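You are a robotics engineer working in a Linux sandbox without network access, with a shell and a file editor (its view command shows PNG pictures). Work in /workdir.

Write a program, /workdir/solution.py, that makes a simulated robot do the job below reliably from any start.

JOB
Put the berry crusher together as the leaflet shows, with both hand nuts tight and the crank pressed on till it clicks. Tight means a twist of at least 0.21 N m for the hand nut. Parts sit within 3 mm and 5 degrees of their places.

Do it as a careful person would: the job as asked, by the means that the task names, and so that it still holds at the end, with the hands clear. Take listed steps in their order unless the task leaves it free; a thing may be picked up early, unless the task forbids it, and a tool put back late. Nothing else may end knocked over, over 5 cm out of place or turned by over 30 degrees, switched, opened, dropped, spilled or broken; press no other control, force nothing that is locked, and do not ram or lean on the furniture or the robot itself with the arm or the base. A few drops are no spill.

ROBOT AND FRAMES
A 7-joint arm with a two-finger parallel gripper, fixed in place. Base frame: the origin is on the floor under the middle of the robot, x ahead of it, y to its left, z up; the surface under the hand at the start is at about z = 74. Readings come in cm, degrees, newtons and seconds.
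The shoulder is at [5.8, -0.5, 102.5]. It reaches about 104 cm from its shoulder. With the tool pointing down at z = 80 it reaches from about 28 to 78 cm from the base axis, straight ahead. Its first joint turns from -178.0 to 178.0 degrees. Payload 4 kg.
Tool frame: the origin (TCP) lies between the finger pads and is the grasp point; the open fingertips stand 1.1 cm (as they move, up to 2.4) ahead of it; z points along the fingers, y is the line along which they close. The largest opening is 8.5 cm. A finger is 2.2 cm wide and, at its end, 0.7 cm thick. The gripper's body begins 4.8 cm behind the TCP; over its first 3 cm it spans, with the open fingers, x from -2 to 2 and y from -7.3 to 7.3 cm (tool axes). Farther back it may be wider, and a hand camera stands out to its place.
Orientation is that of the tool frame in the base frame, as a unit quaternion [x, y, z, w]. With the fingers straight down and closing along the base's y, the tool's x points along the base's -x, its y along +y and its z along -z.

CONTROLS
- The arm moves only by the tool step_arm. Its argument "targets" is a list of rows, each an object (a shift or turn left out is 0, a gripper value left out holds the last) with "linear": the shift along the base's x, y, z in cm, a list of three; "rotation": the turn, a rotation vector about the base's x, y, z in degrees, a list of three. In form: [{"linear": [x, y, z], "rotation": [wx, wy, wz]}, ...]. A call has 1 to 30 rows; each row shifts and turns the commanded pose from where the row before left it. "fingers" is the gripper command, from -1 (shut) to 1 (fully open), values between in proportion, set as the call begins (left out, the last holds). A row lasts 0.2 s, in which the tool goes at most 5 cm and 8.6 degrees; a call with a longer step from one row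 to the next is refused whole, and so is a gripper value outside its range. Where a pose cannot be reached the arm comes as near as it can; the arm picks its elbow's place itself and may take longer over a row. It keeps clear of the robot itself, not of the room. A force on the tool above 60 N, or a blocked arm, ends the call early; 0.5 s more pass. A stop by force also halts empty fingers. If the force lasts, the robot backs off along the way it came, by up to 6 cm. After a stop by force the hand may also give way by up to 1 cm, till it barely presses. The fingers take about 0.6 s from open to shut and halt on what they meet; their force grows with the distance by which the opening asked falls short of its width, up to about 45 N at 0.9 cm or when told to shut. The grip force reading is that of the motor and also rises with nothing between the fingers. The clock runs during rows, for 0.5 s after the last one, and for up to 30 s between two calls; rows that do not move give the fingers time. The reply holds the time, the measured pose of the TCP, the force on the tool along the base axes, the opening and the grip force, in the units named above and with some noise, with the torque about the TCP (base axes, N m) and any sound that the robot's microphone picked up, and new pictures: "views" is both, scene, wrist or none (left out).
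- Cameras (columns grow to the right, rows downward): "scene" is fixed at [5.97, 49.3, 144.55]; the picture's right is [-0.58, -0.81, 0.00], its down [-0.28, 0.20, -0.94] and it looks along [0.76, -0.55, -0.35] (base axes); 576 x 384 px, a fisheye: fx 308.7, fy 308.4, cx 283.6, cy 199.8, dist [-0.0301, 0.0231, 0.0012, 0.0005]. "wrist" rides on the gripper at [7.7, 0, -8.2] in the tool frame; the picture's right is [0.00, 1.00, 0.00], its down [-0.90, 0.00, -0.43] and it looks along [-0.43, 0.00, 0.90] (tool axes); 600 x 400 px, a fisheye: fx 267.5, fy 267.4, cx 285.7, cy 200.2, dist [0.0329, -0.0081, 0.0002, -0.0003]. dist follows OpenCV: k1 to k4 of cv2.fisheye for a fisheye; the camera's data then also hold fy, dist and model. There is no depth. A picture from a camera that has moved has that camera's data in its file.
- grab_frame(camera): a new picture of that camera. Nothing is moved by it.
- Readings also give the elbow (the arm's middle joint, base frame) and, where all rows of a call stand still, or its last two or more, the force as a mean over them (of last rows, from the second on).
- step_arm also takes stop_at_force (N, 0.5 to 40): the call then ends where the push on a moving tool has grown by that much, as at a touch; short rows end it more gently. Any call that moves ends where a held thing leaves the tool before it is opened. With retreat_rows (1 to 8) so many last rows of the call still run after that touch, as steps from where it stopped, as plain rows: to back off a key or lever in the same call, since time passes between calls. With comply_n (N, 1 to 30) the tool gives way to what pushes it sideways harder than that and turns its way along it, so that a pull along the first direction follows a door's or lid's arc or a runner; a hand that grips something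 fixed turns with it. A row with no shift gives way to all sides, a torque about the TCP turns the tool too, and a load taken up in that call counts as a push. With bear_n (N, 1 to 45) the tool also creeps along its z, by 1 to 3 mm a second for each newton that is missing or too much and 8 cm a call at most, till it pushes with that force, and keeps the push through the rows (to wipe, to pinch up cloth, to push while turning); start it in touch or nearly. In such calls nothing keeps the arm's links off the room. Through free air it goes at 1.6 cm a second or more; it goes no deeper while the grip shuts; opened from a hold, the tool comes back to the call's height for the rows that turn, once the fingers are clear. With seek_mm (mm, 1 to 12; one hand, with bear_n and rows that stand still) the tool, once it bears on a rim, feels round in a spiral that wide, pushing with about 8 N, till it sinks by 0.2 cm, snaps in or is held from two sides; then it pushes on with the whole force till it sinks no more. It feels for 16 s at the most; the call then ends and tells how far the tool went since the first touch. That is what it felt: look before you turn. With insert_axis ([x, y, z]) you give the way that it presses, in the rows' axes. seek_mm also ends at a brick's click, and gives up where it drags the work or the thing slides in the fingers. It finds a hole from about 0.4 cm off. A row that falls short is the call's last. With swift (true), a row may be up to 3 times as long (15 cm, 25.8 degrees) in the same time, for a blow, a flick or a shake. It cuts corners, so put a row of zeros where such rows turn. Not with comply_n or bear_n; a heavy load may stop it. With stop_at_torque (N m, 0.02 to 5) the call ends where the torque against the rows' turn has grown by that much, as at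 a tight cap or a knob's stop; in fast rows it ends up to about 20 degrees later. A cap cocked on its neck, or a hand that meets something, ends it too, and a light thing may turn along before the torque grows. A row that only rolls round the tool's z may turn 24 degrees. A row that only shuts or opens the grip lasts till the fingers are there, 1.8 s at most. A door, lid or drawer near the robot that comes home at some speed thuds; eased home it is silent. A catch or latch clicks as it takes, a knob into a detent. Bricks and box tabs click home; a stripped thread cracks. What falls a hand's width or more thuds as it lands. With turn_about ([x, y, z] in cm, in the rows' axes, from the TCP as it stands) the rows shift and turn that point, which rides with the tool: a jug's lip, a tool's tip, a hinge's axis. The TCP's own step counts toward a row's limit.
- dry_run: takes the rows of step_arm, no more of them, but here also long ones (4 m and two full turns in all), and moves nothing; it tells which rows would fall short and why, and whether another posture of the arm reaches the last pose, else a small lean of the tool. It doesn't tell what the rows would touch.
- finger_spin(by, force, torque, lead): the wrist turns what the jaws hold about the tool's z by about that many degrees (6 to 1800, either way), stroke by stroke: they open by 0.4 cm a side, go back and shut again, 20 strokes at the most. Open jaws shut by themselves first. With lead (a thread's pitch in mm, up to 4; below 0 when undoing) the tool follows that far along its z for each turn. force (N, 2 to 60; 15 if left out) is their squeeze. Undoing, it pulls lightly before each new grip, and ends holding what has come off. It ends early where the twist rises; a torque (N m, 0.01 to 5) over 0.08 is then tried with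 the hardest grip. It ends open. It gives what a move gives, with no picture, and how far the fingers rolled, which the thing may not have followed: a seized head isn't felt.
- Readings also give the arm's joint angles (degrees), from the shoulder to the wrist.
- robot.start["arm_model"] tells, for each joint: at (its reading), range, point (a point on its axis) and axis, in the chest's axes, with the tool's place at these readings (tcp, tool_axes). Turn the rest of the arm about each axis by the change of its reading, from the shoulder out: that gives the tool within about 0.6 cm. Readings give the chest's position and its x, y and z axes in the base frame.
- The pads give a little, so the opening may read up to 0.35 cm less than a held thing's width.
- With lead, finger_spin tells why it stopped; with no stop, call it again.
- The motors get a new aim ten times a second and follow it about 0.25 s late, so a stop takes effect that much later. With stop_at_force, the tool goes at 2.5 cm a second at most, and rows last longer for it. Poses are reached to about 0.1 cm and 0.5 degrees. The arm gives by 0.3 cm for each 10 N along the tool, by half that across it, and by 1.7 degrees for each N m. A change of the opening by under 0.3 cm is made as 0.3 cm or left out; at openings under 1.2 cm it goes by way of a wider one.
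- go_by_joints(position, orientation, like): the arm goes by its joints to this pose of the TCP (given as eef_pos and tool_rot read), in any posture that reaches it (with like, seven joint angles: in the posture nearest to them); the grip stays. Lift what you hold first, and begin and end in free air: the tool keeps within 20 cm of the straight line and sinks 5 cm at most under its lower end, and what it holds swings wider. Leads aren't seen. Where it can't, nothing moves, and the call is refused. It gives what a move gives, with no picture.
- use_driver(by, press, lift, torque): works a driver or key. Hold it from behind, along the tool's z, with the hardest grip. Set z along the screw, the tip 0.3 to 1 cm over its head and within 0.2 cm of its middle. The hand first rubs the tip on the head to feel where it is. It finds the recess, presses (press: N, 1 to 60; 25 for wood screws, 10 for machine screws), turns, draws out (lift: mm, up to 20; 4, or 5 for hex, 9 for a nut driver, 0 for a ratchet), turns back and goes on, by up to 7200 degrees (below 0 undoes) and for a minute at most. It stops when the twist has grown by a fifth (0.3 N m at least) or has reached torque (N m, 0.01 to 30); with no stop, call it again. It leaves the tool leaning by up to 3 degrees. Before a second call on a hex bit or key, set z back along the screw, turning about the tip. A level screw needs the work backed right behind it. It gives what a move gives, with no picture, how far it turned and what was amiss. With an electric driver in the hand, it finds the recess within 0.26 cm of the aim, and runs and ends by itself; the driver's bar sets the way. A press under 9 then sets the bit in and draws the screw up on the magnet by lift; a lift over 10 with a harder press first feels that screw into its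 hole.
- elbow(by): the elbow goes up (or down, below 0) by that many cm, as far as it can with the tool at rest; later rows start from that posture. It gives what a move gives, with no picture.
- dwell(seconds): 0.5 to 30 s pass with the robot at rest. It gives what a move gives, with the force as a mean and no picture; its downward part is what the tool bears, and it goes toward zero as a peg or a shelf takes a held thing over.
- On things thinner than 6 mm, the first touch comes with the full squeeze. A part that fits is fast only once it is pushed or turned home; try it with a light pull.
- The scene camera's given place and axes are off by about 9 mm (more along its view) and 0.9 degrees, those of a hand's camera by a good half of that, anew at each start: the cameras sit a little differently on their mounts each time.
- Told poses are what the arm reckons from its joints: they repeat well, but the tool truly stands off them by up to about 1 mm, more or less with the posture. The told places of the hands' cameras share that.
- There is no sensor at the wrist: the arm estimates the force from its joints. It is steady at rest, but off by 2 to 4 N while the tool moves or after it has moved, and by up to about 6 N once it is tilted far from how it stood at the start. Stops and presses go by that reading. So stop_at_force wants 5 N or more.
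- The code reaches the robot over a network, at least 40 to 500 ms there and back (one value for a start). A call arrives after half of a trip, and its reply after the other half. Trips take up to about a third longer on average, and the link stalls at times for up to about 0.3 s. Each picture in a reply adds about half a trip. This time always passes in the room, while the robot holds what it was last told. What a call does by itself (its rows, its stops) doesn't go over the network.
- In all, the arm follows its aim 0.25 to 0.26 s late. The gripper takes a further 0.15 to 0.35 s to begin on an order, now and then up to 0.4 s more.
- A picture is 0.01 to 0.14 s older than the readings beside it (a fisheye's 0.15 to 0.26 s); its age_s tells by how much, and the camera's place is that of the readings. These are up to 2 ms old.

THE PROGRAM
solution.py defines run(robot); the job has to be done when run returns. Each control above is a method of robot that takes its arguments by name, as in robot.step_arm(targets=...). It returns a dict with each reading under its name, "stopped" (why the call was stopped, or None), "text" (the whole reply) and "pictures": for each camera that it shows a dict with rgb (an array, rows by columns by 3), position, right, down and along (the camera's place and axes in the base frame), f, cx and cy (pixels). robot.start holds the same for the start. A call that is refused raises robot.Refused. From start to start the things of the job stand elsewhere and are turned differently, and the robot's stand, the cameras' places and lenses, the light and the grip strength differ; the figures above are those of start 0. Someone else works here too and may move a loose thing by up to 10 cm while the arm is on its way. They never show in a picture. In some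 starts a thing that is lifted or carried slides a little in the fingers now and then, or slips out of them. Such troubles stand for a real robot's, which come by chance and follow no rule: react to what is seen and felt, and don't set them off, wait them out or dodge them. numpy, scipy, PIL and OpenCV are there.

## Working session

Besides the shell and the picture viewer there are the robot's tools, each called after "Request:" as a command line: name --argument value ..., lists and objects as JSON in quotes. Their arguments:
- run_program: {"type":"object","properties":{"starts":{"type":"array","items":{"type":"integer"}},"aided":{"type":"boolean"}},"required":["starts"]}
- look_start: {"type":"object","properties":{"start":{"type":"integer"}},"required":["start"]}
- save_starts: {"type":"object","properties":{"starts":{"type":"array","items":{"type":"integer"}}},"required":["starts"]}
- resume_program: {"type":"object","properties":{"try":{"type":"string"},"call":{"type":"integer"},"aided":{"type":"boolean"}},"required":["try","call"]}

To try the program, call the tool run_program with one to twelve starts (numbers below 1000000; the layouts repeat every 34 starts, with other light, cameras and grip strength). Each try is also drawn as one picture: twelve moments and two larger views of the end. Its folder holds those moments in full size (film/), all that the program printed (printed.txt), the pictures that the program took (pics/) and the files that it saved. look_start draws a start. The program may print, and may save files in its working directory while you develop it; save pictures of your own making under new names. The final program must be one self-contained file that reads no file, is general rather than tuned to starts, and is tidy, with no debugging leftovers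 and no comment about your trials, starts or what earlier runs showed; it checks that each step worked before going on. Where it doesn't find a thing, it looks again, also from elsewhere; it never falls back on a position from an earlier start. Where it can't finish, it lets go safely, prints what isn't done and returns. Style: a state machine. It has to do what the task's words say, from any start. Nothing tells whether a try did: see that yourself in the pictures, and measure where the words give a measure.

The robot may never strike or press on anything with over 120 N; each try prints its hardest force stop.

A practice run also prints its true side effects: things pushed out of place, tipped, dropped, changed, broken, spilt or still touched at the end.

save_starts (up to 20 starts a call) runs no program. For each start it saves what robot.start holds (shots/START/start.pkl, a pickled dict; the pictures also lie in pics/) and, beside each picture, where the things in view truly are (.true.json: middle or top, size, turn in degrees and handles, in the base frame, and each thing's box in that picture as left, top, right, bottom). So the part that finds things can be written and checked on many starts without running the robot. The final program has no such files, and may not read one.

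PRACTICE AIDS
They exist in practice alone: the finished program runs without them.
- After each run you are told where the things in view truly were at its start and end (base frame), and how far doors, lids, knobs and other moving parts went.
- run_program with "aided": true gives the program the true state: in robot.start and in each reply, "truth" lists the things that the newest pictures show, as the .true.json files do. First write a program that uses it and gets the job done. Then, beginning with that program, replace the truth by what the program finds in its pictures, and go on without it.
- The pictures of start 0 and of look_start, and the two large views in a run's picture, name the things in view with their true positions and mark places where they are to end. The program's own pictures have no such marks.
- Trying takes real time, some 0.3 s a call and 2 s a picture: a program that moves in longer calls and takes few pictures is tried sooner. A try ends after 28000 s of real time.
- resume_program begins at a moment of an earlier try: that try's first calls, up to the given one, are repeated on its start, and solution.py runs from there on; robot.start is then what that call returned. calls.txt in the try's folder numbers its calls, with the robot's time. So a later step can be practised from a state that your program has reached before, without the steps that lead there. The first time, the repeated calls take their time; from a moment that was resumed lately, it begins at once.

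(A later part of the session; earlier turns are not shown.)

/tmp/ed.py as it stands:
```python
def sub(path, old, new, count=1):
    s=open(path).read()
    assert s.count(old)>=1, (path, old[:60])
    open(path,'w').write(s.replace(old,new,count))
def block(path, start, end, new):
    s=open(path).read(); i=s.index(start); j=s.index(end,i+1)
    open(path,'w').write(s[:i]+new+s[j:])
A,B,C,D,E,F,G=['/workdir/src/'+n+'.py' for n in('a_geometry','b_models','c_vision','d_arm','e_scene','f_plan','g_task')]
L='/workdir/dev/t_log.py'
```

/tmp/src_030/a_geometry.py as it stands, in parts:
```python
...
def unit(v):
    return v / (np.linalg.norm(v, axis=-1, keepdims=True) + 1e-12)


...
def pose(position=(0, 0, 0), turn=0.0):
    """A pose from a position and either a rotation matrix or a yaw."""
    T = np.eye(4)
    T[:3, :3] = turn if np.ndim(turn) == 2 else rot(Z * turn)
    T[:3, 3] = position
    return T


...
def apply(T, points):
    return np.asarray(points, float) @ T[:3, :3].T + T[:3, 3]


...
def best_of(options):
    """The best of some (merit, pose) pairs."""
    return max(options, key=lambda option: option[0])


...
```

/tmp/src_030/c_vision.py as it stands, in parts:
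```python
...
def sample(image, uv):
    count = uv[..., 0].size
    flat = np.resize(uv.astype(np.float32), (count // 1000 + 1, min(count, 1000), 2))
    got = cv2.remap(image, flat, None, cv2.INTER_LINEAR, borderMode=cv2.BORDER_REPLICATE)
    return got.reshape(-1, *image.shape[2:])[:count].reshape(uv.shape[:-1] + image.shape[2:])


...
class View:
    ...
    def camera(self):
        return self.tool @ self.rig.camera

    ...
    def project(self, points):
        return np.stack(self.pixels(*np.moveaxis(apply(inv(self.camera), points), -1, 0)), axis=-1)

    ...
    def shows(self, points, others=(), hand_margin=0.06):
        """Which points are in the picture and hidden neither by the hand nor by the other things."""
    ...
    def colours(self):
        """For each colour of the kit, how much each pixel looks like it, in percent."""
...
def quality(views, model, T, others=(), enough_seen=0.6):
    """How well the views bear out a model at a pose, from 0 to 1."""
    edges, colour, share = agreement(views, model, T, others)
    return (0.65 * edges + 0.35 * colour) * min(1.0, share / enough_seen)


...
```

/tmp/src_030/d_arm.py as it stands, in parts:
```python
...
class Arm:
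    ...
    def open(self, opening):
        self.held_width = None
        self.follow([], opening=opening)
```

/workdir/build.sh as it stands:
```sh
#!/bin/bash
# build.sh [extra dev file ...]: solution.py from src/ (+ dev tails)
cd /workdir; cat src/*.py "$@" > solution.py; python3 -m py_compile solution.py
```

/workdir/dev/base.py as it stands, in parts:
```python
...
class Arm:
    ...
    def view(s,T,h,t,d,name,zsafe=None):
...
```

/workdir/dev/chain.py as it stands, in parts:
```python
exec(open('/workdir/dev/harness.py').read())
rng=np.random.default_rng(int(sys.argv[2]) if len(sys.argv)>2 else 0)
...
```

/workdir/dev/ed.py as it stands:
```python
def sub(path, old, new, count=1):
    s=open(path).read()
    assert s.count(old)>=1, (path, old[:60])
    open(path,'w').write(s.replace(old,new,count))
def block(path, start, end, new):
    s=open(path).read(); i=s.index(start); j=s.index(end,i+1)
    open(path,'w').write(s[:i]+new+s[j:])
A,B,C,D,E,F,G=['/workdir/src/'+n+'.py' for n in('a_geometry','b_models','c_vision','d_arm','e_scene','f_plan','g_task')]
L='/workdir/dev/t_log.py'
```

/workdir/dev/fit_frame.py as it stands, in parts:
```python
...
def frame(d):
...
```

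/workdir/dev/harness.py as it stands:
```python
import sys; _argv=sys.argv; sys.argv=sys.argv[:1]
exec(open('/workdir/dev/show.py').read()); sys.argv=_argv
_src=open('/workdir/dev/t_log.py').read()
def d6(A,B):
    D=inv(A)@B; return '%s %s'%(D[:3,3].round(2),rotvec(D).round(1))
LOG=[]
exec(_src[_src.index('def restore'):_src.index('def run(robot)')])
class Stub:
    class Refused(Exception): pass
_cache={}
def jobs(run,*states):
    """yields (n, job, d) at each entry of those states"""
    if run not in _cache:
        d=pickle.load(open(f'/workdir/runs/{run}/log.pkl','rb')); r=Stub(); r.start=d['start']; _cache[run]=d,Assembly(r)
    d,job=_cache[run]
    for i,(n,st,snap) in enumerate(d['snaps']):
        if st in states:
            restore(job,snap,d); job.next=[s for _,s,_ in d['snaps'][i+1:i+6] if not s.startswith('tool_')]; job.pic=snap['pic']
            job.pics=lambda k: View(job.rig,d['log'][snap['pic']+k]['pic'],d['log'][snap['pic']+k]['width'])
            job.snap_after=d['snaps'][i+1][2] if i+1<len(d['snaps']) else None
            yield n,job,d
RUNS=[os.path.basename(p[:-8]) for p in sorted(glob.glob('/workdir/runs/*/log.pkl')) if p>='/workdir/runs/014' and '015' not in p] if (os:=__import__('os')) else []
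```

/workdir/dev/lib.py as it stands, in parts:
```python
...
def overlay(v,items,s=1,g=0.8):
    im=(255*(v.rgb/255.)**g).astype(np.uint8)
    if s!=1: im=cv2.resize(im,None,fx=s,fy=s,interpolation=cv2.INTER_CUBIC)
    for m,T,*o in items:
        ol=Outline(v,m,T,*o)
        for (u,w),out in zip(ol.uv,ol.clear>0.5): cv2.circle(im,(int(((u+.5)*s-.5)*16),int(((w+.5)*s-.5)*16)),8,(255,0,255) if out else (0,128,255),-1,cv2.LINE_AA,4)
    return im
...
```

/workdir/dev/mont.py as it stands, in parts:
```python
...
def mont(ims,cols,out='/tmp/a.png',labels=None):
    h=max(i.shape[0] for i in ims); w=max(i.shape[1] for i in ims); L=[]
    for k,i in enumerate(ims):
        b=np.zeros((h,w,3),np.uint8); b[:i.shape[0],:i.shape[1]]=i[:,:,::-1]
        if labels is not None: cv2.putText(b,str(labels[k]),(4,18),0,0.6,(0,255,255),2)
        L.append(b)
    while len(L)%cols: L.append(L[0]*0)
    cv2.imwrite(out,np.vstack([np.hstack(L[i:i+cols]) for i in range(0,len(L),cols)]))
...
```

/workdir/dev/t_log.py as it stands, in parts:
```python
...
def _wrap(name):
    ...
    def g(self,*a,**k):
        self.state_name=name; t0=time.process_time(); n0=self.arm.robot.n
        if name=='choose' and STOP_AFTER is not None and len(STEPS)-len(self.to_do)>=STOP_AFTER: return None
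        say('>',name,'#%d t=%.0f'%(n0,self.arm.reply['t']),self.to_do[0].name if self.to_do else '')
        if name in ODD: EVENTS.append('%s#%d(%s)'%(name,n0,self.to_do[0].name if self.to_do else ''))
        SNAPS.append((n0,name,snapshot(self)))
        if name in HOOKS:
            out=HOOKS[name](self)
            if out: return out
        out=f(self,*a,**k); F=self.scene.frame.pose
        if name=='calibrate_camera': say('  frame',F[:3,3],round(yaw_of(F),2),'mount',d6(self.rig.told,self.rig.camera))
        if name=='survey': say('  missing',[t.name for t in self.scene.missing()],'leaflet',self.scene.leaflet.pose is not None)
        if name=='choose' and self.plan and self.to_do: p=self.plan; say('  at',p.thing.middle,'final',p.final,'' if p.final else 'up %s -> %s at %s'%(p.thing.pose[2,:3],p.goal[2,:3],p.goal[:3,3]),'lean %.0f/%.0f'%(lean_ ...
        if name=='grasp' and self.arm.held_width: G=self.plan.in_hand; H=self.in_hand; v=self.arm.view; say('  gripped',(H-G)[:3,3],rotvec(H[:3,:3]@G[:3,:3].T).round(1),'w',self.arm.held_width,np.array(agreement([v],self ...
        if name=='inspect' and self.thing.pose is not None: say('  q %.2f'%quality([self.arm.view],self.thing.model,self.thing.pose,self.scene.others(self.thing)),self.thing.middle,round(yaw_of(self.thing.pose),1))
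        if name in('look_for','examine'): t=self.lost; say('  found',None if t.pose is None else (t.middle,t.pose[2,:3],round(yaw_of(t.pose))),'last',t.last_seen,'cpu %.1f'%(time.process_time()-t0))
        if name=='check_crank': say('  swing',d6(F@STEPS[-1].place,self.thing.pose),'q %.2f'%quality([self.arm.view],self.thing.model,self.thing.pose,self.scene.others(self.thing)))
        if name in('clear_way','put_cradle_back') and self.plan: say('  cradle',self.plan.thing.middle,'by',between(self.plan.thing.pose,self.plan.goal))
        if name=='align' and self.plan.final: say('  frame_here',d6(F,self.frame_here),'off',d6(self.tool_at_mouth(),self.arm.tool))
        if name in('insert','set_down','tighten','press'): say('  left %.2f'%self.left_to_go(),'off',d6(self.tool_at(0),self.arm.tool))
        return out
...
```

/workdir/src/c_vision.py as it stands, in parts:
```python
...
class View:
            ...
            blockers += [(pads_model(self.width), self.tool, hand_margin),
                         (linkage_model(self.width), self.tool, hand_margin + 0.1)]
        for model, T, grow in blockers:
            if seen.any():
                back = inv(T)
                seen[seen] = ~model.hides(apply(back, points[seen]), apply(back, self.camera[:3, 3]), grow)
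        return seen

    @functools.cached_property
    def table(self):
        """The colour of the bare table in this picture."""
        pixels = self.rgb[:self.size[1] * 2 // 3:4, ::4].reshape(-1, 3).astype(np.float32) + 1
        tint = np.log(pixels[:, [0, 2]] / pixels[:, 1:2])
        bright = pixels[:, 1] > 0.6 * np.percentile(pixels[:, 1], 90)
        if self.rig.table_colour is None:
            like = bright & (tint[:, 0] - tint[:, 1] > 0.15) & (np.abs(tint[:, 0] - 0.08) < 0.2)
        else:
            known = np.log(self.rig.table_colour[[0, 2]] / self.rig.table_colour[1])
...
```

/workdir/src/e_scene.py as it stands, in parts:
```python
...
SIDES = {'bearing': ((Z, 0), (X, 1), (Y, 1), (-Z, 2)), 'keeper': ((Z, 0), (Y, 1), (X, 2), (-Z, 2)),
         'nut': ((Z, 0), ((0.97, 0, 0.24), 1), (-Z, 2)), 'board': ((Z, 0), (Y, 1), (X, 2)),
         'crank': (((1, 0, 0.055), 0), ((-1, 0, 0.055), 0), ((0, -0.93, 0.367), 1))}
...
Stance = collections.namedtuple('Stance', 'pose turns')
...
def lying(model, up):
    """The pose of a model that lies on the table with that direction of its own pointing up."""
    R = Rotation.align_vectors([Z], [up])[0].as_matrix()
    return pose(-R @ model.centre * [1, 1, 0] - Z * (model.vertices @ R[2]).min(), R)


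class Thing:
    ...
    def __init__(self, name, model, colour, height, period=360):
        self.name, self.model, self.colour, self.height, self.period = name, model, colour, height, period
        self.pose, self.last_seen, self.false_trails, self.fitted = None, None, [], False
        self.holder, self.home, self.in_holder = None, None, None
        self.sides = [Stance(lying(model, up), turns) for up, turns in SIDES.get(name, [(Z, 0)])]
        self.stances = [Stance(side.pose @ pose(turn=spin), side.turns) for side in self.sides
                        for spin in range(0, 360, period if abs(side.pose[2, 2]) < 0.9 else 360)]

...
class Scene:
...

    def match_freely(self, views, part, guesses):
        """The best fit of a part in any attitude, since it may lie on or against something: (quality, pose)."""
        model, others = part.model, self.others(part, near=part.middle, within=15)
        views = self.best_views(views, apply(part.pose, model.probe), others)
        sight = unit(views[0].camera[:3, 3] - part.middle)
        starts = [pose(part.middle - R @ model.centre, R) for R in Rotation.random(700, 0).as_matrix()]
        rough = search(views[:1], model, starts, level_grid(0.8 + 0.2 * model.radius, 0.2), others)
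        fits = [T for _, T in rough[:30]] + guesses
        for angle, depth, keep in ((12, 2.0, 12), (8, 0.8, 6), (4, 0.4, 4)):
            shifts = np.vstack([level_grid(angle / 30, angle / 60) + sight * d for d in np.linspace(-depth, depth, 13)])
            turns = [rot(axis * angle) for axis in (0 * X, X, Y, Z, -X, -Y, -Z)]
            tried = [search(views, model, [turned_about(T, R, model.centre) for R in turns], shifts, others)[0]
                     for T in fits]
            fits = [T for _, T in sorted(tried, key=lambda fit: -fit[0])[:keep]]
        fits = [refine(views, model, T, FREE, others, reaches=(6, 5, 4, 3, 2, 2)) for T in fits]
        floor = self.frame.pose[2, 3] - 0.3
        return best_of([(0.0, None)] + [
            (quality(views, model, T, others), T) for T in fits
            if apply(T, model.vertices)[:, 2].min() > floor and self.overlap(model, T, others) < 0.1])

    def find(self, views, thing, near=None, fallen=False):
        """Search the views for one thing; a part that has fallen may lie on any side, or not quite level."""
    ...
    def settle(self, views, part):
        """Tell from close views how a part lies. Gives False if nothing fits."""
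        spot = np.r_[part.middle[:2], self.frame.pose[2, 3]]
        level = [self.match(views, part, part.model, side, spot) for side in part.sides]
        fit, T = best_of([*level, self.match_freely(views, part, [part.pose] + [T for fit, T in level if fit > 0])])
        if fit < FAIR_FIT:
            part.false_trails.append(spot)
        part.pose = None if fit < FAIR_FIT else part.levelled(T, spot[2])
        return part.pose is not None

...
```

View /tmp/a.png

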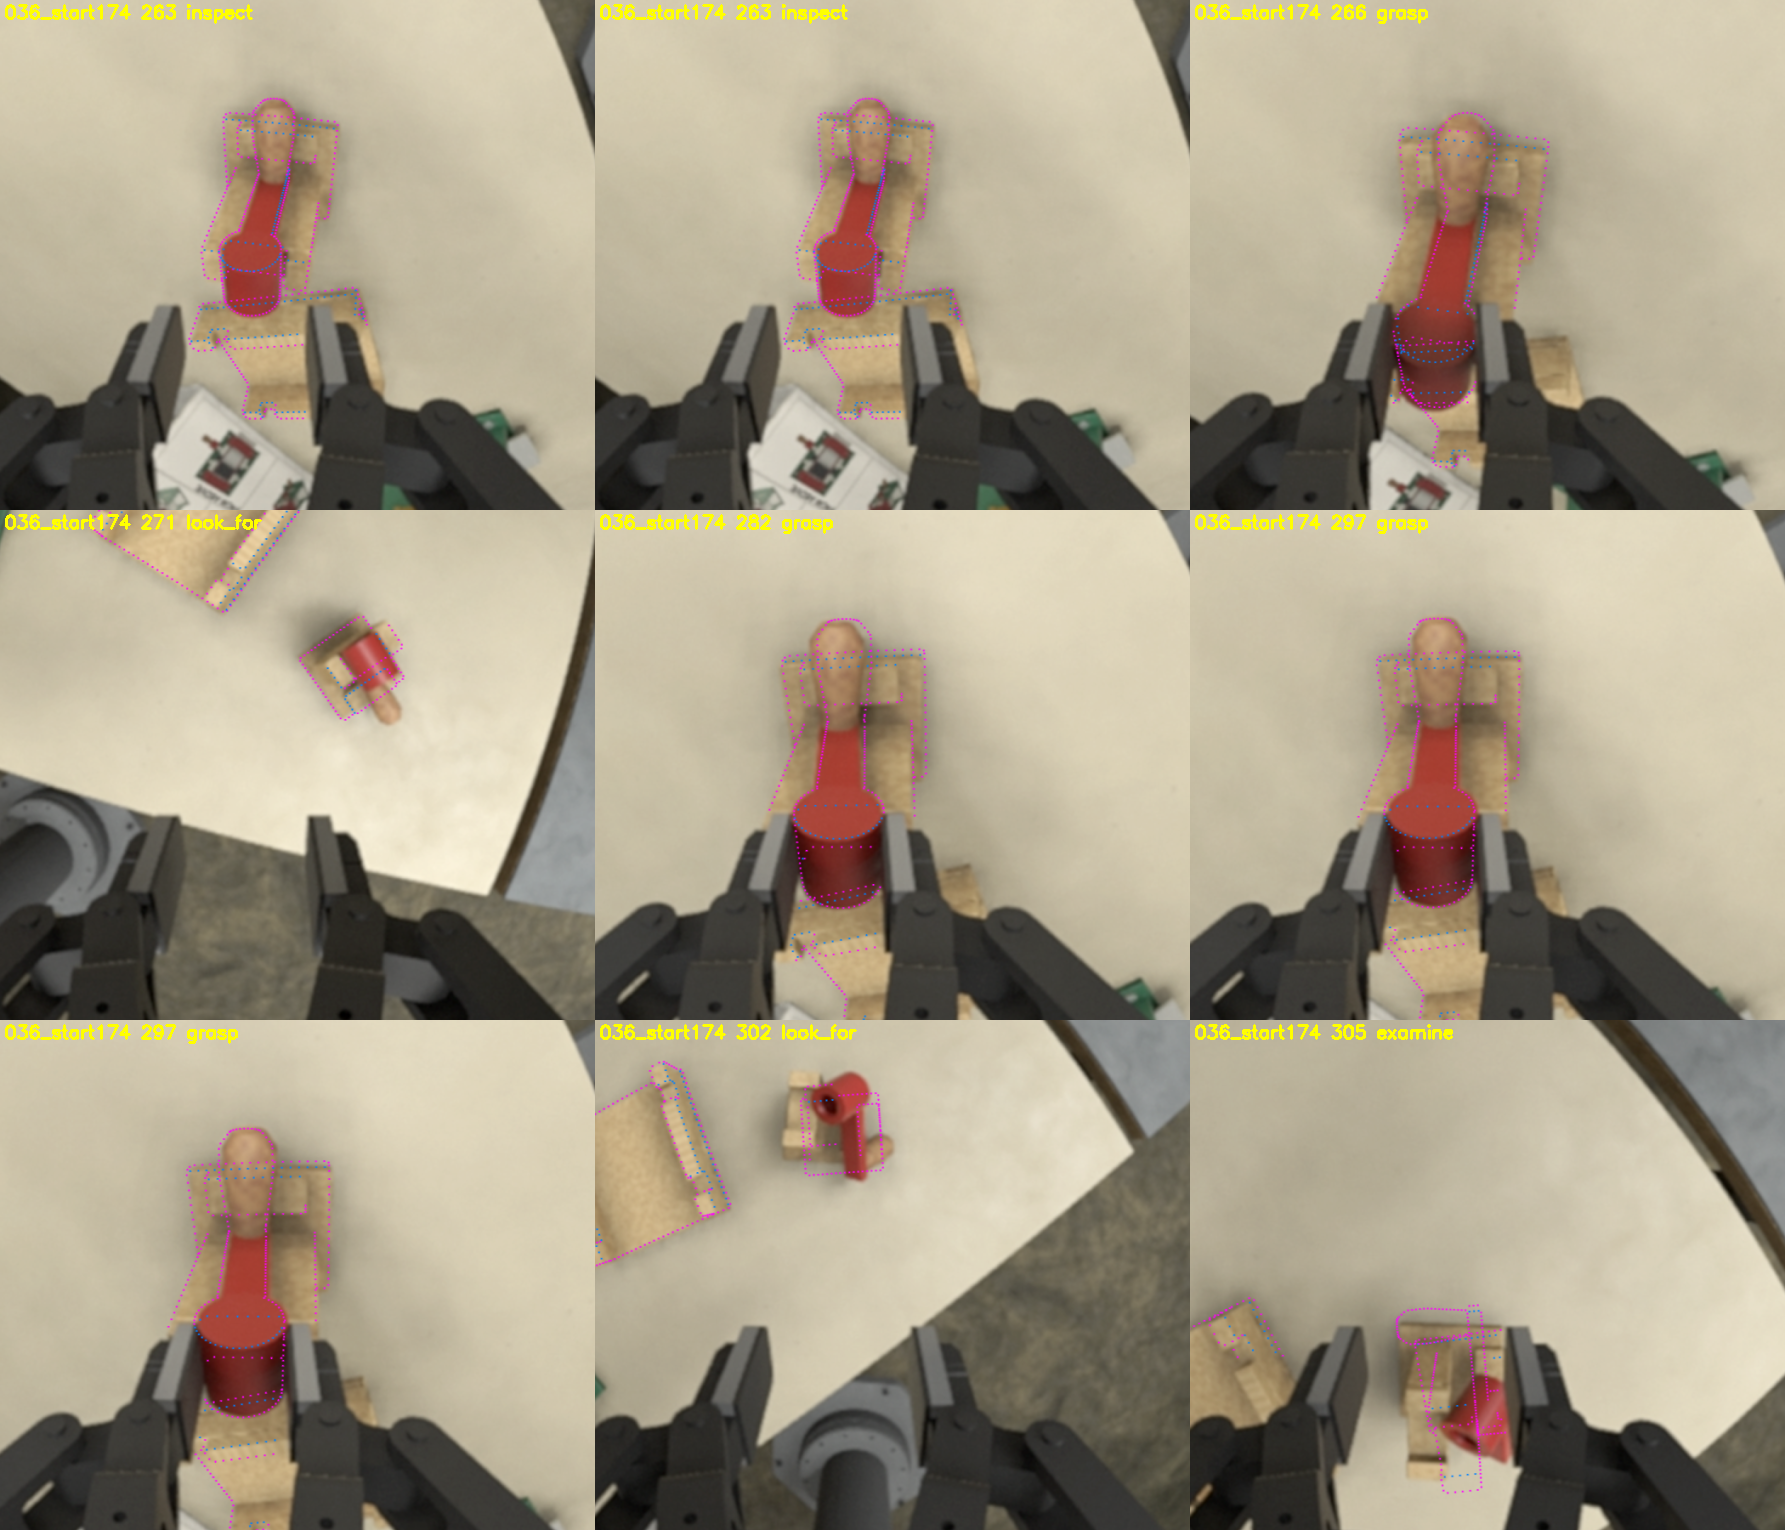

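```bash
cd /workdir && cat src/c_vision.py
```

```text
# -------------------------------------------------------------------- vision

def soft(value, low, high):
    """0 at low, 1 at high, linear in between."""
    return np.clip((value - low) / (high - low), 0, 1)


def percent(share):
    return np.rint(100 * share).astype(np.uint8)


def smeared(image, size):
    return cv2.blur(cv2.blur(image, (size, size)), (size, size))


def sample(image, uv):
    count = uv[..., 0].size
    flat = np.resize(uv.astype(np.float32), (count // 1000 + 1, min(count, 1000), 2))
    got = cv2.remap(image, flat, None, cv2.INTER_LINEAR, borderMode=cv2.BORDER_REPLICATE)
    return got.reshape(-1, *image.shape[2:])[:count].reshape(uv.shape[:-1] + image.shape[2:])


def told_camera(picture):
    axes = np.array([picture['right'], picture['down'], picture['along']], float).T
    return pose(picture['position'], Rotation.from_matrix(axes).as_matrix())


class Rig:
    """What is known of the hand's camera and of the table under it."""

    def __init__(self, picture, tool):
        self.told = inv(tool) @ told_camera(picture)
        self.camera = self.told.copy()
        self.table_z = 74.0
        self.table_colour = None


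class View:
    """One picture of the hand's camera."""
    BINS = 8

    def __init__(self, rig, picture, width):
        self.rig, self.width = rig, round(min(max(width, 0.0), FULL_OPENING), 1)
        self.tool = told_camera(picture) @ inv(rig.told)
        self.focal = np.array([picture['f'], picture.get('fy', picture['f'])])
        self.middle = np.array([picture['cx'], picture['cy']])
        self.distortion = [float(k) for k in picture.get('dist', np.zeros(4))]
        self.rgb = np.asarray(picture['rgb'])
        self.size = np.array(self.rgb.shape[1::-1])

    @property
    def camera(self):
        return self.tool @ self.rig.camera

    def _stretch(self, angle):
        k, a2 = self.distortion, angle * angle
        return 1 + a2 * (k[0] + a2 * (k[1] + a2 * (k[2] + a2 * k[3])))

    def pixels(self, x, y, z):
        """Column and row of points given in the camera's axes."""
        radius = np.sqrt(x * x + y * y) + 1e-9
        angle = np.minimum(np.arctan2(radius, z), 1.7)
        scale = angle * self._stretch(angle) / radius
        return [c + f * w * scale for c, f, w in zip(self.middle.tolist(), self.focal.tolist(), (x, y))]

    def project(self, points):
        return np.stack(self.pixels(*np.moveaxis(apply(inv(self.camera), points), -1, 0)), axis=-1)

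    def on_level(self, uv, z):
        """Where the rays through these pixels meet a level plane."""
        p = (np.asarray(uv, float) - self.middle) / self.focal
        bent = np.linalg.norm(p, axis=-1, keepdims=True) + 1e-9
        angle = bent
        for _ in range(5):
            angle = bent / self._stretch(angle)
        ray = np.concatenate([p * np.sin(angle) / bent, np.cos(angle)], axis=-1) @ self.camera[:3, :3].T
        eye = self.camera[:3, 3]
        return eye + ray * (z - eye[2]) / np.minimum(ray[..., 2:], -1e-3)

    def shows(self, points, others=(), hand_margin=0.06):
        """Which points are in the picture and hidden neither by the hand nor by the other things."""
        uv = self.project(points)
        seen = ((uv > 5) & (uv < self.size - 6)).all(axis=1)
        seen &= np.linalg.norm((uv - self.middle) / self.focal, axis=1) < 1.07
        blockers = [(model, T, -0.03) for model, T in others]
        if hand_margin is not None:
            blockers += [(pads_model(self.width), self.tool, hand_margin),
                         (linkage_model(self.width), self.tool, hand_margin + 0.1)]
        for model, T, grow in blockers:
            if seen.any():
                back = inv(T)
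                seen[seen] = ~model.hides(apply(back, points[seen]), apply(back, self.camera[:3, 3]), grow)
        return seen

    def table(self):
        """The colour of the bare table in this picture."""
        pixels = self.rgb[:self.size[1] * 2 // 3:4, ::4].reshape(-1, 3).astype(np.float32) + 1
        tint = np.log(pixels[:, [0, 2]] / pixels[:, 1:2])
        bright = pixels[:, 1] > 0.6 * np.percentile(pixels[:, 1], 90)
        if self.rig.table_colour is None:
            like = bright & (tint[:, 0] - tint[:, 1] > 0.15) & (np.abs(tint[:, 0] - 0.08) < 0.2)
        else:
            known = np.log(self.rig.table_colour[[0, 2]] / self.rig.table_colour[1])
            like = bright & (np.linalg.norm(tint - known, axis=1) < 0.08)
        if like.sum() < 300:
            return np.median(pixels[bright], axis=0) if self.rig.table_colour is None else self.rig.table_colour
        return np.median(pixels[like], axis=0)

    def image(self):
        """Brightness and two stressed colour differences, on a scale where the table is 1."""
        rgb = cv2.GaussianBlur(self.rgb.astype(np.float32), (0, 0), 0.6) / self.table.astype(np.float32)
        mix = np.array([[0.3, 0.5, 0.2], [1.0, -1.0, 0.0], [0.6, 0.6, -1.2]], np.float32)
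        return cv2.transform(rgb, mix)

    def colours(self):
        """For each colour of the kit, how much each pixel looks like it, in percent."""
        rgb = cv2.GaussianBlur(self.rgb.astype(np.float32), (0, 0), 0.9) / self.table.astype(np.float32) + 0.03
        red, blue = np.log(rgb[..., 0] / rgb[..., 1]), np.log(rgb[..., 2] / rgb[..., 1])
        light = rgb[..., 1]
        bare = ((np.abs(red) < 0.06) & (np.abs(blue + 0.03) < 0.07) & (light > 0.5)).astype(np.float32)
        red, blue = (tint - smeared(tint * bare, 61) / (smeared(bare, 61) + 0.05) for tint in (red, blue))
        plain = soft(np.abs(red + 0.02), 0.2, 0.12)
        grey = soft(blue, 0.025, 0.075) * plain
        maps = {'green': soft(red, -0.13, -0.28),
                'red': soft(red, 0.25, 0.45) * soft(blue, -0.4, -0.25),
                'brass': soft(blue, -0.35, -0.6) * soft(red, 0.6, 0.45),
                'wood': soft(red - blue, 0.08, 0.2) * soft(blue, -0.6, -0.42) * soft(red, 0.4, 0.3),
                'black': plain * np.maximum(soft(light, 0.6, 0.42) * soft(blue, -0.08, 0.02),
                                            soft(light, 0.95, 0.65) * soft(blue, 0.05, 0.1)),
                'steel': grey * soft(light, 0.3, 0.5),
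                'mirror': 0.5 + 0.5 * grey,
                'white': grey * soft(light, 0.45, 0.65),
                'table': soft(np.hypot(red, blue), 0.075, 0.035) * soft(light, 0.4, 0.55)}
        return {colour: percent(likeness) for colour, likeness in maps.items()}

    def edge_maps(self):
        """For each direction, how clearly an edge with that normal runs near each pixel, in percent."""
        image = cv2.GaussianBlur(self.image, (0, 0), 0.7)
        gx, gy = cv2.Sobel(image, cv2.CV_32F, 1, 0) / 8, cv2.Sobel(image, cv2.CV_32F, 0, 1) / 8
        c, s = np.sum(gx * gx - gy * gy, axis=2), 2 * np.sum(gx * gy, axis=2)
        strength = np.sqrt(np.hypot(c, s))
        clear = soft(strength, 0.01, 0.045)
        maps = []
        for k in range(self.BINS):
            double = 2 * math.pi * k / self.BINS
            agree = (c * math.cos(double) + s * math.sin(double)) / (strength ** 2 + 1e-9)
            maps.append(percent(cv2.GaussianBlur(clear * soft(agree, 0.3, 0.85), (0, 0), 1.0)))
        return np.array(maps)


class Outline:
    """The edges and faces of a model that one view should show."""

    def __init__(self, view, model, T, others=(), hand_margin=0.06):
        self.view, self.model, self.T, self.context = view, model, T, (others, hand_margin)
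        self.eye = apply(inv(T), view.camera[:3, 3])
        index, outer = model.edges_seen_from(self.eye)
        seen = view.shows(apply(T, model.points[index]), others, hand_margin)
        self.share = seen.mean() if len(seen) else 0.0
        index, self.clear = index[seen], outer[seen] * 1.0
        self.local = model.points[index]
        if model.polished:
            one_lit = self._lit(self.local, model.n1[index]) != self._lit(self.local, model.n2[index])
            self.clear = np.where(one_lit, 1.0, 0.3 * self.clear)
        self.points = apply(T, self.local)
        self.uv = view.project(self.points)
        along = unit(view.project(apply(T, self.local + 0.01 * model.tangents[index])) - self.uv)
        self.normals = along[:, ::-1] * [1, -1]
        self.weights = np.maximum(self.clear, 0.3)

    def _lit(self, points, normals):
        """Which polished faces show their own colour; the others face away or mirror the table."""
        towards = unit(self.eye - points)
        facing = np.sum(towards * normals, axis=1, keepdims=True)
        return (facing[:, 0] > 0) & ((2 * facing * normals - towards) @ self.T[2, :3] > 0)

    def faces(self):
        model, index = self.model, self.model.faces_seen_from(self.eye)
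        colours = model.face_colours[index]
        if model.polished:
            lit = self._lit(model.face_points[index], model.face_normals[index])
            keep = lit | (np.arange(len(index)) % 8 == 0)
            index, colours = index[keep], np.where(lit, colours, 'mirror')[keep]
        some = slice(None, None, len(index) // 100 + 1)
        points, colours = model.face_points[index[some]], colours[some]
        seen = self.view.shows(apply(self.T, points), *self.context)
        return points[seen], colours[seen]

    def _pixels(self, local, shifts):
        back = inv(self.view.camera)
        points, shifts = apply(back @ self.T, local).astype(np.float32), (shifts @ back[:3, :3].T).astype(np.float32)
        u, v = self.view.pixels(*(points.T[:, None] + shifts.T[:, :, None]))
        return (np.clip(w + 0.5, 0, size - 1).astype(np.int32) for w, size in zip((u, v), self.view.size.tolist()))

    def edge_scores(self, shifts):
        """How well the edges match at each of these small shifts, from 0 to 1."""
        some = slice(None, None, len(self.local) // 160 + 1)
        u, v = self._pixels(self.local[some], shifts)
        direction = np.arctan2(self.normals[some, 1], self.normals[some, 0]) / math.pi
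        found = self.view.edge_maps[np.rint(direction * View.BINS).astype(int) % View.BINS, v, u]
        return found @ self.weights[some] / (100 * self.weights[some].sum())

    def colour_scores(self, shifts):
        local, colours = self.faces
        if not len(local):
            return np.zeros(len(shifts))
        u, v = self._pixels(local, shifts)
        return sum(self.view.colours[c][v[:, colours == c], u[:, colours == c]].sum(axis=1)
                   for c in set(colours)) / (100 * len(local))

    def offsets(self, reach):
        """Pixels from each sample to the nearest clear edge along its normal, and that edge's weight."""
        steps = np.arange(-reach - 1, reach + 1.01, 0.5)
        line = self.uv[:, None] + steps[:, None] * self.normals[:, None]
        side = self.normals[:, None, ::-1] * [1, -1]
        profile = sum(sample(self.view.image, line + k * side) for k in (-1, 0, 1)) / 3
        slope = np.linalg.norm(profile[:, 2:] - profile[:, :-2], axis=2)
        peaks = (slope[:, 1:-1] >= slope[:, :-2]) & (slope[:, 1:-1] > slope[:, 2:])
        appeal = peaks * np.sqrt(slope[:, 1:-1]) * np.exp(-(steps[2:-2] / reach) ** 2)
        row, best = np.arange(len(slope)), appeal.argmax(axis=1) + 1
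        before, top, after = slope[row, best - 1], slope[row, best], slope[row, best + 1]
        offset = steps[1:-1][best] + np.clip(0.25 * (before - after) / np.minimum(before - 2 * top + after, -1e-6),
                                             -0.25, 0.25)
        return offset, soft(top, 0.012, 0.05) * peaks.any(axis=1) * self.weights

    def slopes(self, origin, axes):
        """Pixels along the normals for each cm and degree that the thing moves about origin, in those axes."""
        push = np.stack([np.sum((self.view.project(self.points + 0.01 * a) - self.uv) * self.normals, axis=1)
                         for a in np.eye(3)], axis=1) / 0.01
        return np.hstack([push @ axes, np.radians(np.cross(self.points - origin, push)) @ axes])


def robust_step(slopes, offsets, weights, prior, drift, reach):
    """A least-squares step that discounts stray edges; prior holds each unknown's spread about -drift."""
    stiffness, step = 1 / np.square(prior), np.zeros(len(prior))
    for scale in np.geomspace(reach, max(0.45, reach / 4), 6):
        w = weights / (1 + ((offsets - slopes @ step) / scale) ** 2) ** 2
        step = np.linalg.solve(slopes.T @ (slopes * w[:, None]) + np.diag(stiffness),
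                               slopes.T @ (w * offsets) - stiffness * drift)
    return step


ON_TABLE, FREE = (1.0, 1.0, 0.001, 0.001, 0.001, 20.0), (1.0, 1.0, 1.0, 20.0, 20.0, 20.0)


def refine(views, model, T, spread, others=(), reaches=(4, 3, 2, 2), axes=np.eye(3), hand_margin=0.06):
    """Fit a model's pose to the edges in the views; spread is how far it may shift and turn in those axes."""
    drift = np.zeros(6)
    for reach in reaches:
        outlines = [o for o in (Outline(v, model, T, others, hand_margin) for v in views) if len(o.uv) > 5]
        if not outlines:
            break
        offsets, weights = np.concatenate([o.offsets(reach) for o in outlines], axis=1)
        slopes = np.vstack([o.slopes(T[:3, 3], axes) for o in outlines])
        step = robust_step(slopes, offsets, weights, np.array(spread, float), drift, reach)
        drift += step
        T = nudged(T, np.r_[axes @ step[:3], axes @ step[3:]])
    return T


def agreement(views, model, T, others=(), hand_margin=0.06):
    """The shares of a model's outline and of its colours that the views bear out, and how much of it they show."""
    outlines = [o for o in (Outline(v, model, T, others, hand_margin) for v in views) if o.clear.sum() > 8]
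    if not outlines:
        return 0.0, 0.0, 0.0
    hits, counts = 0.0, [o.clear.sum() for o in outlines]
    for o in outlines:
        offset, weight = o.offsets(2.5)
        hits += ((np.abs(offset) < 1.0) * np.minimum(1, 2 * weight / o.weights)) @ o.clear
    colour = np.average([o.colour_scores(np.zeros((1, 3)))[0] for o in outlines], weights=counts)
    return hits / sum(counts), colour, max(o.share for o in outlines)


def quality(views, model, T, others=(), enough_seen=0.6):
    """How well the views bear out a model at a pose, from 0 to 1."""
    edges, colour, share = agreement(views, model, T, others)
    return (0.65 * edges + 0.35 * colour) * min(1.0, share / enough_seen)


def search(views, model, starts, shifts, others=(), hand_margin=0.06):
    """Try each start pose at each shift. Gives (score, pose) for each start's best shift, the best first."""
    results = []
    for T in starts:
        total, weight = np.zeros(len(shifts)), 0.15
        for o in (Outline(v, model, T, others, hand_margin) for v in views):
            if len(o.uv) > 10:
                total += o.share * (o.edge_scores(shifts) + 0.7 * o.colour_scores(shifts))
                weight += o.share
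        results.append((total.max() / weight, pose(T[:3, 3] + shifts[total.argmax()], T[:3, :3])))
    return sorted(results, key=lambda r: -r[0])


def level_grid(reach, step):
    ticks = np.arange(-reach, reach + step / 2, step)
    return np.array([(x, y, 0) for x in ticks for y in ticks])


def find_pads(views):
    """Shift the camera on its mount until the finger pads are where the pictures show them."""
    rig, ticks = views[0].rig, np.arange(-2.1, 2.11, 0.15)
    shifts = np.array(list(itertools.product(ticks, repeat=3)))
    total = 0
    for view in views:
        o = Outline(view, pads_model(view.width), view.tool, [(linkage_model(view.width), view.tool)], None)
        turned = shifts @ view.tool[:3, :3].T
        total = total + o.edge_scores(turned) + 0.5 * o.colour_scores(turned)
    rig.camera[:3, 3] -= shifts[np.argmax(total)]


def calibrate(views, frame_model_, frame, reaches=(7, 5, 4, 3, 2, 2, 2)):
    """Fit the camera's mount and the frame's pose together, to the edges of the frame and the pads."""
    rig = views[0].rig
    prior = np.r_[np.full(3, 1.0), np.full(3, 2.0), 2, 2, 1, 0.02, 0.02, 10, np.full(3 * len(views), 0.012)]
    drift = np.zeros(len(prior))
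    for reach in reaches:
        blocks, measured = [], []
        for i, view in enumerate(views):
            tool = view.tool
            for o in (Outline(view, frame_model_, nudged(frame, np.r_[drift[12 + 3 * i:15 + 3 * i], 0, 0, 0])),
                      Outline(view, pads_model(view.width), tool, [(linkage_model(view.width), tool)], None)):
                if len(o.uv) < 10:
                    continue
                block = np.zeros((len(o.uv), len(prior)))
                block[:, :6] = -o.slopes(view.camera[:3, 3], tool[:3, :3])
                offsets, weights = o.offsets(reach)
                if o.model is frame_model_:
                    block[:, 6:12] = o.slopes(frame[:3, 3], np.eye(3))
                    block[:, 12 + 3 * i:15 + 3 * i] = block[:, 6:9]
                else:
                    weights = weights * o.clear
                blocks.append(block)
                measured.append((offsets, weights))
        step = robust_step(np.vstack(blocks), *np.concatenate(measured, axis=1), prior, drift, reach)
        drift += step
        rig.camera, frame = nudged(rig.camera, step[:6]), nudged(frame, step[6:12])
    return frame


def colour_patches(view, colour, z, least_area):
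    """Patches of a colour, as seen on a level plane: (middle, area in cm2), the largest first."""
    mask = (view.colours[colour] > 50).astype(np.uint8)
    count, labels, stats, middles = cv2.connectedComponentsWithStats(mask)
    found = []
    for k in np.flatnonzero(stats[1:, cv2.CC_STAT_AREA] >= 10) + 1:
        middle, right, below = view.on_level(middles[k] + [[0, 0], [1, 0], [0, 1]], z)
        area = stats[k, cv2.CC_STAT_AREA] * np.linalg.norm(np.cross(right - middle, below - middle))
        if area >= least_area and np.linalg.norm(middle - view.camera[:3, 3]) < 110:
            found.append((middle, area))
    return sorted(found, key=lambda f: -f[1])
```

```bash
cd /workdir && sed -n 1,210p src/a_geometry.py; cat dev/show.py | head -50
```

```text
import collections
import contextlib
import functools
import itertools
import math
import weakref

import cv2
import numpy as np
from scipy.spatial import ConvexHull
from scipy.spatial.transform import Rotation

# Units: cm, degrees, newtons. A pose is a 4 x 4 matrix.
X, Y, Z = np.eye(3)


# ------------------------------------------------------------------ geometry

def wrap(angle, period=360.0):
    return (angle + period / 2) % period - period / 2


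def unit(v):
    return v / (np.linalg.norm(v, axis=-1, keepdims=True) + 1e-12)


def rot(vector):
    return Rotation.from_rotvec(np.asarray(vector, float), degrees=True).as_matrix()


def rotvec(matrix):
    return Rotation.from_matrix(matrix[:3, :3]).as_rotvec(degrees=True)


def pose(position=(0, 0, 0), turn=0.0):
    """A pose from a position and either a rotation matrix or a yaw."""
    T = np.eye(4)
    T[:3, :3] = turn if np.ndim(turn) == 2 else rot(Z * turn)
    T[:3, 3] = position
    return T


def inv(T):
    return pose(-T[:3, :3].T @ T[:3, 3], T[:3, :3].T)


def apply(T, points):
    return np.asarray(points, float) @ T[:3, :3].T + T[:3, 3]


def bearing_of(v):
    return math.degrees(math.atan2(v[1], v[0]))


def yaw_of(T):
    return bearing_of(T[:3, 0])


def tilt_of(T):
    return math.degrees(math.acos(min(1.0, max(-1.0, T[2, 2]))))


def nudged(T, d):
    """T shifted by d[:3] and turned by d[3:] about its own origin, in the outer axes."""
    return pose(T[:3, 3] + d[:3], rot(d[3:]) @ T[:3, :3])


def backed(T, way, distance):
    return pose(T[:3, 3] - way * distance, T[:3, :3])


def turned_about(T, turn, point):
    """T turned in the outer axes about a point of its own."""
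    return pose(apply(T, point) - turn @ T[:3, :3] @ point, turn @ T[:3, :3])


def best_of(options):
    """The best of some (merit, pose) pairs."""
    return max(options, key=lambda option: option[0])


def between(A, B):
    """The nudge that takes A to B."""
    return np.r_[B[:3, 3] - A[:3, 3], rotvec(B[:3, :3] @ A[:3, :3].T)]


def apart(A, B):
    """Distance and angle between two poses."""
    return np.linalg.norm(between(A, B).reshape(2, 3), axis=1)


# -------------------------------------------------------------- solid models

def box(x0, x1, y0, y1, z0, z1):
    return np.array(list(itertools.product((x0, x1), (y0, y1), (z0, z1))), float)


def prism(outline, axis, low, high):
    return np.array([np.insert(np.array(p, float), axis, h) for h in (low, high) for p in outline])


def lathe(profile, axis=2, at=(0, 0), sides=24):
    """A convex solid of revolution from (radius, height) pairs."""
    angles = np.arange(sides) * 2 * math.pi / sides
    return np.array([np.insert([at[0] + r * math.cos(a), at[1] + r * math.sin(a)], axis, h)
                     for r, h in profile for a in angles])


def mirrored(points, sx=1, sy=1):
    return points * np.array([sx, sy, 1.0])


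class Model:
    """A union of coloured convex solids, with sample points on its edges and faces."""

    def __init__(self, solids, holes=(), step=0.25, least=1, polished=False):
        self.solids, self.polished = solids, polished
        self.vertices = np.vstack([v for _, v in solids])
        self.centre = (self.vertices.min(0) + self.vertices.max(0)) / 2
        self.radius = np.linalg.norm(self.vertices - self.centre, axis=1).max()
        self.planes, edges, faces, first = [], [], [], 0
        for colour, v in solids:
            hull = ConvexHull(v)
            equations = hull.equations
            _, keep = np.unique(equations.round(4) + 0.0, axis=0, return_index=True)
            self.planes.append(equations[keep])
            for f, corners in enumerate(hull.simplices):
                faces += self._face_samples(v[corners], equations[f, :3], colour, 1.6 * step)
                for k, g in enumerate(hull.neighbors[f]):
                    if g > f and equations[f, :3] @ equations[g, :3] < 0.9999:
                        i, j = np.delete(corners, k)
                        count = max(least, round(np.linalg.norm(v[i] - v[j]) / step))
                        edges += [(first + i, first + j, (n + 0.5) / count, *equations[f, :3], *equations[g, :3])
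                                  for n in range(count)]
            first += len(v)
        self.first_plane = np.cumsum([0] + [len(p) for p in self.planes[:-1]])
        self.planes = np.vstack(self.planes)
        self._keep_outer_edges(np.array(edges))
        for centre, normal, radius in holes:
            self._add_hole(np.array(centre, float), np.array(normal, float), radius)
        points, normals = np.array([f[0] for f in faces]), np.array([f[1] for f in faces])
        outer = ~self.contains(points + 0.02 * normals)
        self.face_points, self.face_normals = points[outer], normals[outer]
        self.face_colours = np.array([f[2] for f in faces])[outer]
        self.probe = self.face_points[::len(self.face_points) // 30 + 1]

    @staticmethod
    def _face_samples(triangle, normal, colour, step):
        a, b, c = triangle
        rng = np.random.default_rng(int(abs(triangle.sum() + normal @ [1, 2, 3]) * 1e4))
        count = int(np.linalg.norm(np.cross(b - a, c - a)) / 2 / step ** 2 + rng.random())
        return [(w @ triangle, normal, colour) for w in rng.dirichlet([1, 1, 1], count)]

    def _keep_outer_edges(self, edges):
        a, b = self.vertices[edges[:, 0].astype(int)], self.vertices[edges[:, 1].astype(int)]
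        points, n1, n2 = a + (b - a) * edges[:, 2:3], edges[:, 3:6], edges[:, 6:9]
        keep = ~(self.contains(points + 0.03 * n1 - 0.005 * n2) | self.contains(points + 0.03 * n2 - 0.005 * n1))
        self.edge_ends = edges[keep, :3]
        self.points, self.tangents = points[keep], unit(b - a)[keep]
        self.n1, self.n2 = n1[keep], n2[keep]
        self.sharp = np.sum(self.n1 * self.n2, axis=1) < 0.6

    def _add_hole(self, centre, normal, radius, count=16):
        u = unit(np.cross(normal, [0.3, 0.5, 0.8]))
        angles = np.arange(count)[:, None] * 2 * math.pi / count
        radial = np.cos(angles) * u + np.sin(angles) * np.cross(normal, u)
        self.points = np.vstack([self.points, centre + radius * radial])
        self.tangents = np.vstack([self.tangents, np.cross(normal, radial)])
        self.n1 = np.vstack([self.n1, np.tile(normal, (count, 1))])
        self.n2 = np.vstack([self.n2, np.tile(-normal * 1e-3, (count, 1))])
        self.sharp = np.r_[self.sharp, np.ones(count, bool)]

    def depth(self, points):
        """Roughly the signed distance to the model, below zero inside."""
        side = points @ self.planes[:, :3].T + self.planes[:, 3]
        return np.maximum.reduceat(side, self.first_plane, axis=1).min(axis=1)

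    def contains(self, points):
        return self.depth(points) < 0

    def hides(self, points, eye, grow=-0.004):
        """Which of the lines from the points to the eye pass through the model."""
        line = eye - points
        share = np.clip(np.sum((self.centre - points) * line, axis=1) / np.sum(line * line, axis=1), 0, 1)
        hidden = np.linalg.norm(points + share[:, None] * line - self.centre, axis=1) < self.radius + abs(grow)
        if hidden.any():
            start = (points[hidden] @ self.planes[:, :3].T + self.planes[:, 3] - grow).astype(np.float32)
            slope = (self.planes[:, :3] @ eye + self.planes[:, 3] - grow).astype(np.float32) - start
            slope[np.abs(slope) < 1e-9] = 1e-9
            t = -start / slope
            enter = np.maximum.reduceat(np.where(slope < 0, t, 0), self.first_plane, axis=1)
            leave = np.minimum.reduceat(np.where(slope > 0, t, 1), self.first_plane, axis=1)
            hidden[hidden] = (np.maximum(enter, 0) < np.minimum(leave, 1)).any(axis=1)
        return hidden

    def edges_seen_from(self, eye):
        """Indices of the visible edge samples, and which of them lie on an outline."""
        towards = unit(eye - self.points)
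        f1, f2 = np.sum(towards * self.n1, axis=1), np.sum(towards * self.n2, axis=1)
        outline = f1 * f2 < 0
        crease = self.sharp & (np.minimum(f1, f2) > 0.08)
        index = np.flatnonzero((outline | crease) & (np.abs(np.sum(towards * self.tangents, axis=1)) < 0.96))
        index = index[~self.hides(self.points[index], eye)]
        return index, outline[index]

    def faces_seen_from(self, eye):
        index = np.flatnonzero(np.sum(unit(eye - self.face_points) * self.face_normals, axis=1) > 0.1)
        return index[~self.hides(self.face_points[index], eye)]


"""show.py RUN n1 n2 ... [-z]: pictures of calls with overlays"""
exec(open('/workdir/dev/lib.py').read())
def load_log(run):
    d=pickle.load(open(glob.glob(f'/workdir/runs/{run}/log.pkl')[0],'rb'))
    rig=Rig.__new__(Rig); rig.told=d['told']; rig.camera=d['camera'].copy(); rig.table_z=d['F'][2,3]; rig.table_colour=d['colour']
    for e in d['log']: e['view']=View(rig,e['pic'],e['width'])
    return d,{e['n']:e for e in d['log']}
def scene_at(e):
    sc=Scene(np.array([5.8,-0.5,102.5]))
    for t,T,f in zip(sc.things,e['poses'],e['fitted']): t.pose=T; t.fitted=f
    return sc
if __name__=='__main__' and len(sys.argv)>1:
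    d,L=load_log(sys.argv[1]); ns=[a for a in sys.argv[2:] if not a.startswith('-') or a[1:].isdigit()]; ims=[]; lab=[]
    for a in ns:
        n=list(L)[int(a)] if a.startswith('-') else min(L,key=lambda k:abs(k-int(a)))
        e=L[n]; v=e['view']; sc=scene_at(e); items=[]
        if '-o' in sys.argv and e['thing'] is not None:
            t=sc.things[e['thing']]; T=v.tool@e['in_hand'] if e['in_hand'] is not None and e['state'] in('align','carry','insert','press','unjam','tool_hovering','tool_at_mouth') else t.pose
            if T is not None: items=[(t.model,T)]
        if '-z' in sys.argv: ims.append(overlay(v,items,2)[200:750,250:950])
        else: ims.append(overlay(v,items))
        lab.append('%d %s'%(n,e['state']))
    mont(ims,min(len(ims),2 if '-z' in sys.argv and len(ims)<5 else 3),labels=lab)
```

```bash
cd /workdir && cp -r src /tmp/src_036 && python3 - <<'P'
exec(open('/workdir/dev/ed.py').read())
sub(E,"""        self.sides = [Stance(lying(model, up), turns) for up, turns in SIDES.get(name, [(Z, 0)])]
""","""        coloured = model.face_points[model.face_colours == colour]
        self.mark = coloured.mean(axis=0) if len(coloured) else model.centre
        self.sides = [Stance(lying(model, up), turns) for up, turns in SIDES.get(name, [(Z, 0)])]
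""")
sub(E,"""    @staticmethod
    def best_views(""","""    def spot_in_space(self, views, part, near):
        \"\"\"Where, at any height round a point, the views agree on a part's colour that nothing known accounts for.\"\"\"
        others, ticks = self.others(part, near=near, within=25), np.arange(-14, 14.1, 0.5)
        grid = np.stack(np.meshgrid(near[0] + ticks, near[1] + ticks, self.frame.pose[2, 3] + 14.5 + ticks[:29]), -1)
        alike = [apply(T, v) for model, T in others for colour, v in model.solids if colour == part.colour]
        likeness = np.array([sample(view.colour_beside(part.colour, alike), view.project(grid)) for view in views])
        index = np.sort(likeness, axis=0)[-2] > 30
        shown = np.array([view.shows(grid[index], others) for view in views])
        heat = np.zeros(index.shape)
        heat[index] = np.where(shown, likeness[:, index], 100).min(axis=0) * (shown.sum(axis=0) > 1)
        heat = gaussian_filter(heat, 2, mode='constant')
        return grid[np.unravel_index(heat.argmax(), heat.shape)] if heat.max() > 8 else None

    @staticmethod
    def best_views(""")
sub(E,'''    def match_freely(self, views, part, guesses):
        """The best fit of a part in any attitude, since it may lie on or against something: (quality, pose)."""
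        model, others = part.model, self.others(part, near=part.middle, within=15)
        views = self.best_views(views, apply(part.pose, model.probe), others)
        sight = unit(views[0].camera[:3, 3] - part.middle)
        starts = [pose(part.middle - R @ model.centre, R) for R in Rotation.random(700, 0).as_matrix()]
''','''    def match_freely(self, views, part, spot, guesses):
        """The best fit of a part in any attitude, since it may lie on or against something: (quality, pose)."""
        model, others = part.model, self.others(part, near=spot, within=15)
        views = self.best_views(views, spot + model.probe - model.centre, others)
        sight = unit(views[0].camera[:3, 3] - spot)
        starts = [pose(spot - R @ part.mark, R) for R in Rotation.random(700, 0).as_matrix()]
''')
sub(E,"""        fit, T = best_of([*level, self.match_freely(views, part, [part.pose] + [T for fit, T in level if fit > 0])])
""","""        guesses = [part.pose] + [T for fit, T in level if fit > 0]
        fit, T = best_of([*level, self.match_freely(views, part, apply(part.pose, part.mark), guesses)])
""")
sub(C,'''    @functools.cached_property
    def edge_maps(self):''','''    def colour_beside(self, colour, solids):
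        """The map of a colour, with these convex solids painted out."""
        image = self.colours[colour].copy()
        for corners in solids:
            points = (corners[:, None] + corners).reshape(-1, 3) / 2
            outline = cv2.convexHull(np.rint(self.project(points)).astype(np.int32))
            cv2.polylines(cv2.fillConvexPoly(image, outline, 0), [outline], True, 0, 5)
        return image

    @functools.cached_property
    def edge_maps(self):''')
sub(A,"from scipy.spatial import ConvexHull\n","from scipy.ndimage import gaussian_filter\nfrom scipy.spatial import ConvexHull\n")
P
./build.sh dev/t_log.py; cat > /tmp/t1.py <<'P'
exec(open('/workdir/dev/harness.py').read())
run=sys.argv[1]; want=[int(a) for a in sys.argv[2:]]; ims=[]
for n,job,d in jobs(run,'look_for'):
    if n not in want: continue
    sc=job.scene; t=job.lost; views=[job.pics(1),job.pics(2)]
    t0=time.time(); ok=sc.find(views,t,t.last_seen,fallen=True); 
    print(n,'level',ok and (t.middle,quality(views,t.model,t.pose,sc.others(t))),time.time()-t0); t.pose=None
    t0=time.time(); s=sc.spot_in_space(views,t,t.last_seen); print(' spot',s,time.time()-t0)
    if s is None: continue
    fit,T=sc.match_freely(views,t,s,[]); print(' free',fit,None if T is None else (apply(T,t.model.centre),T[2,:3]),time.time()-t0)
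    ims+=[overlay(v,sc.others(t)+([(t.model,T)] if T is not None else []),2)[:700,200:1000] for v in views]
mont(ims,2)
P
python3 /tmp/t1.py 036_start174 300 321
```

```text
300 level False 2.1786539554595947
 spot [ 56.208 -48.541  76.958] 0.04582667350769043
 free 0.0 None 12.09494161605835
321 level False 2.0762126445770264
 spot [ 58.708 -49.541  81.958] 0.033698320388793945
 free 0.0 None 12.308392763137817
```

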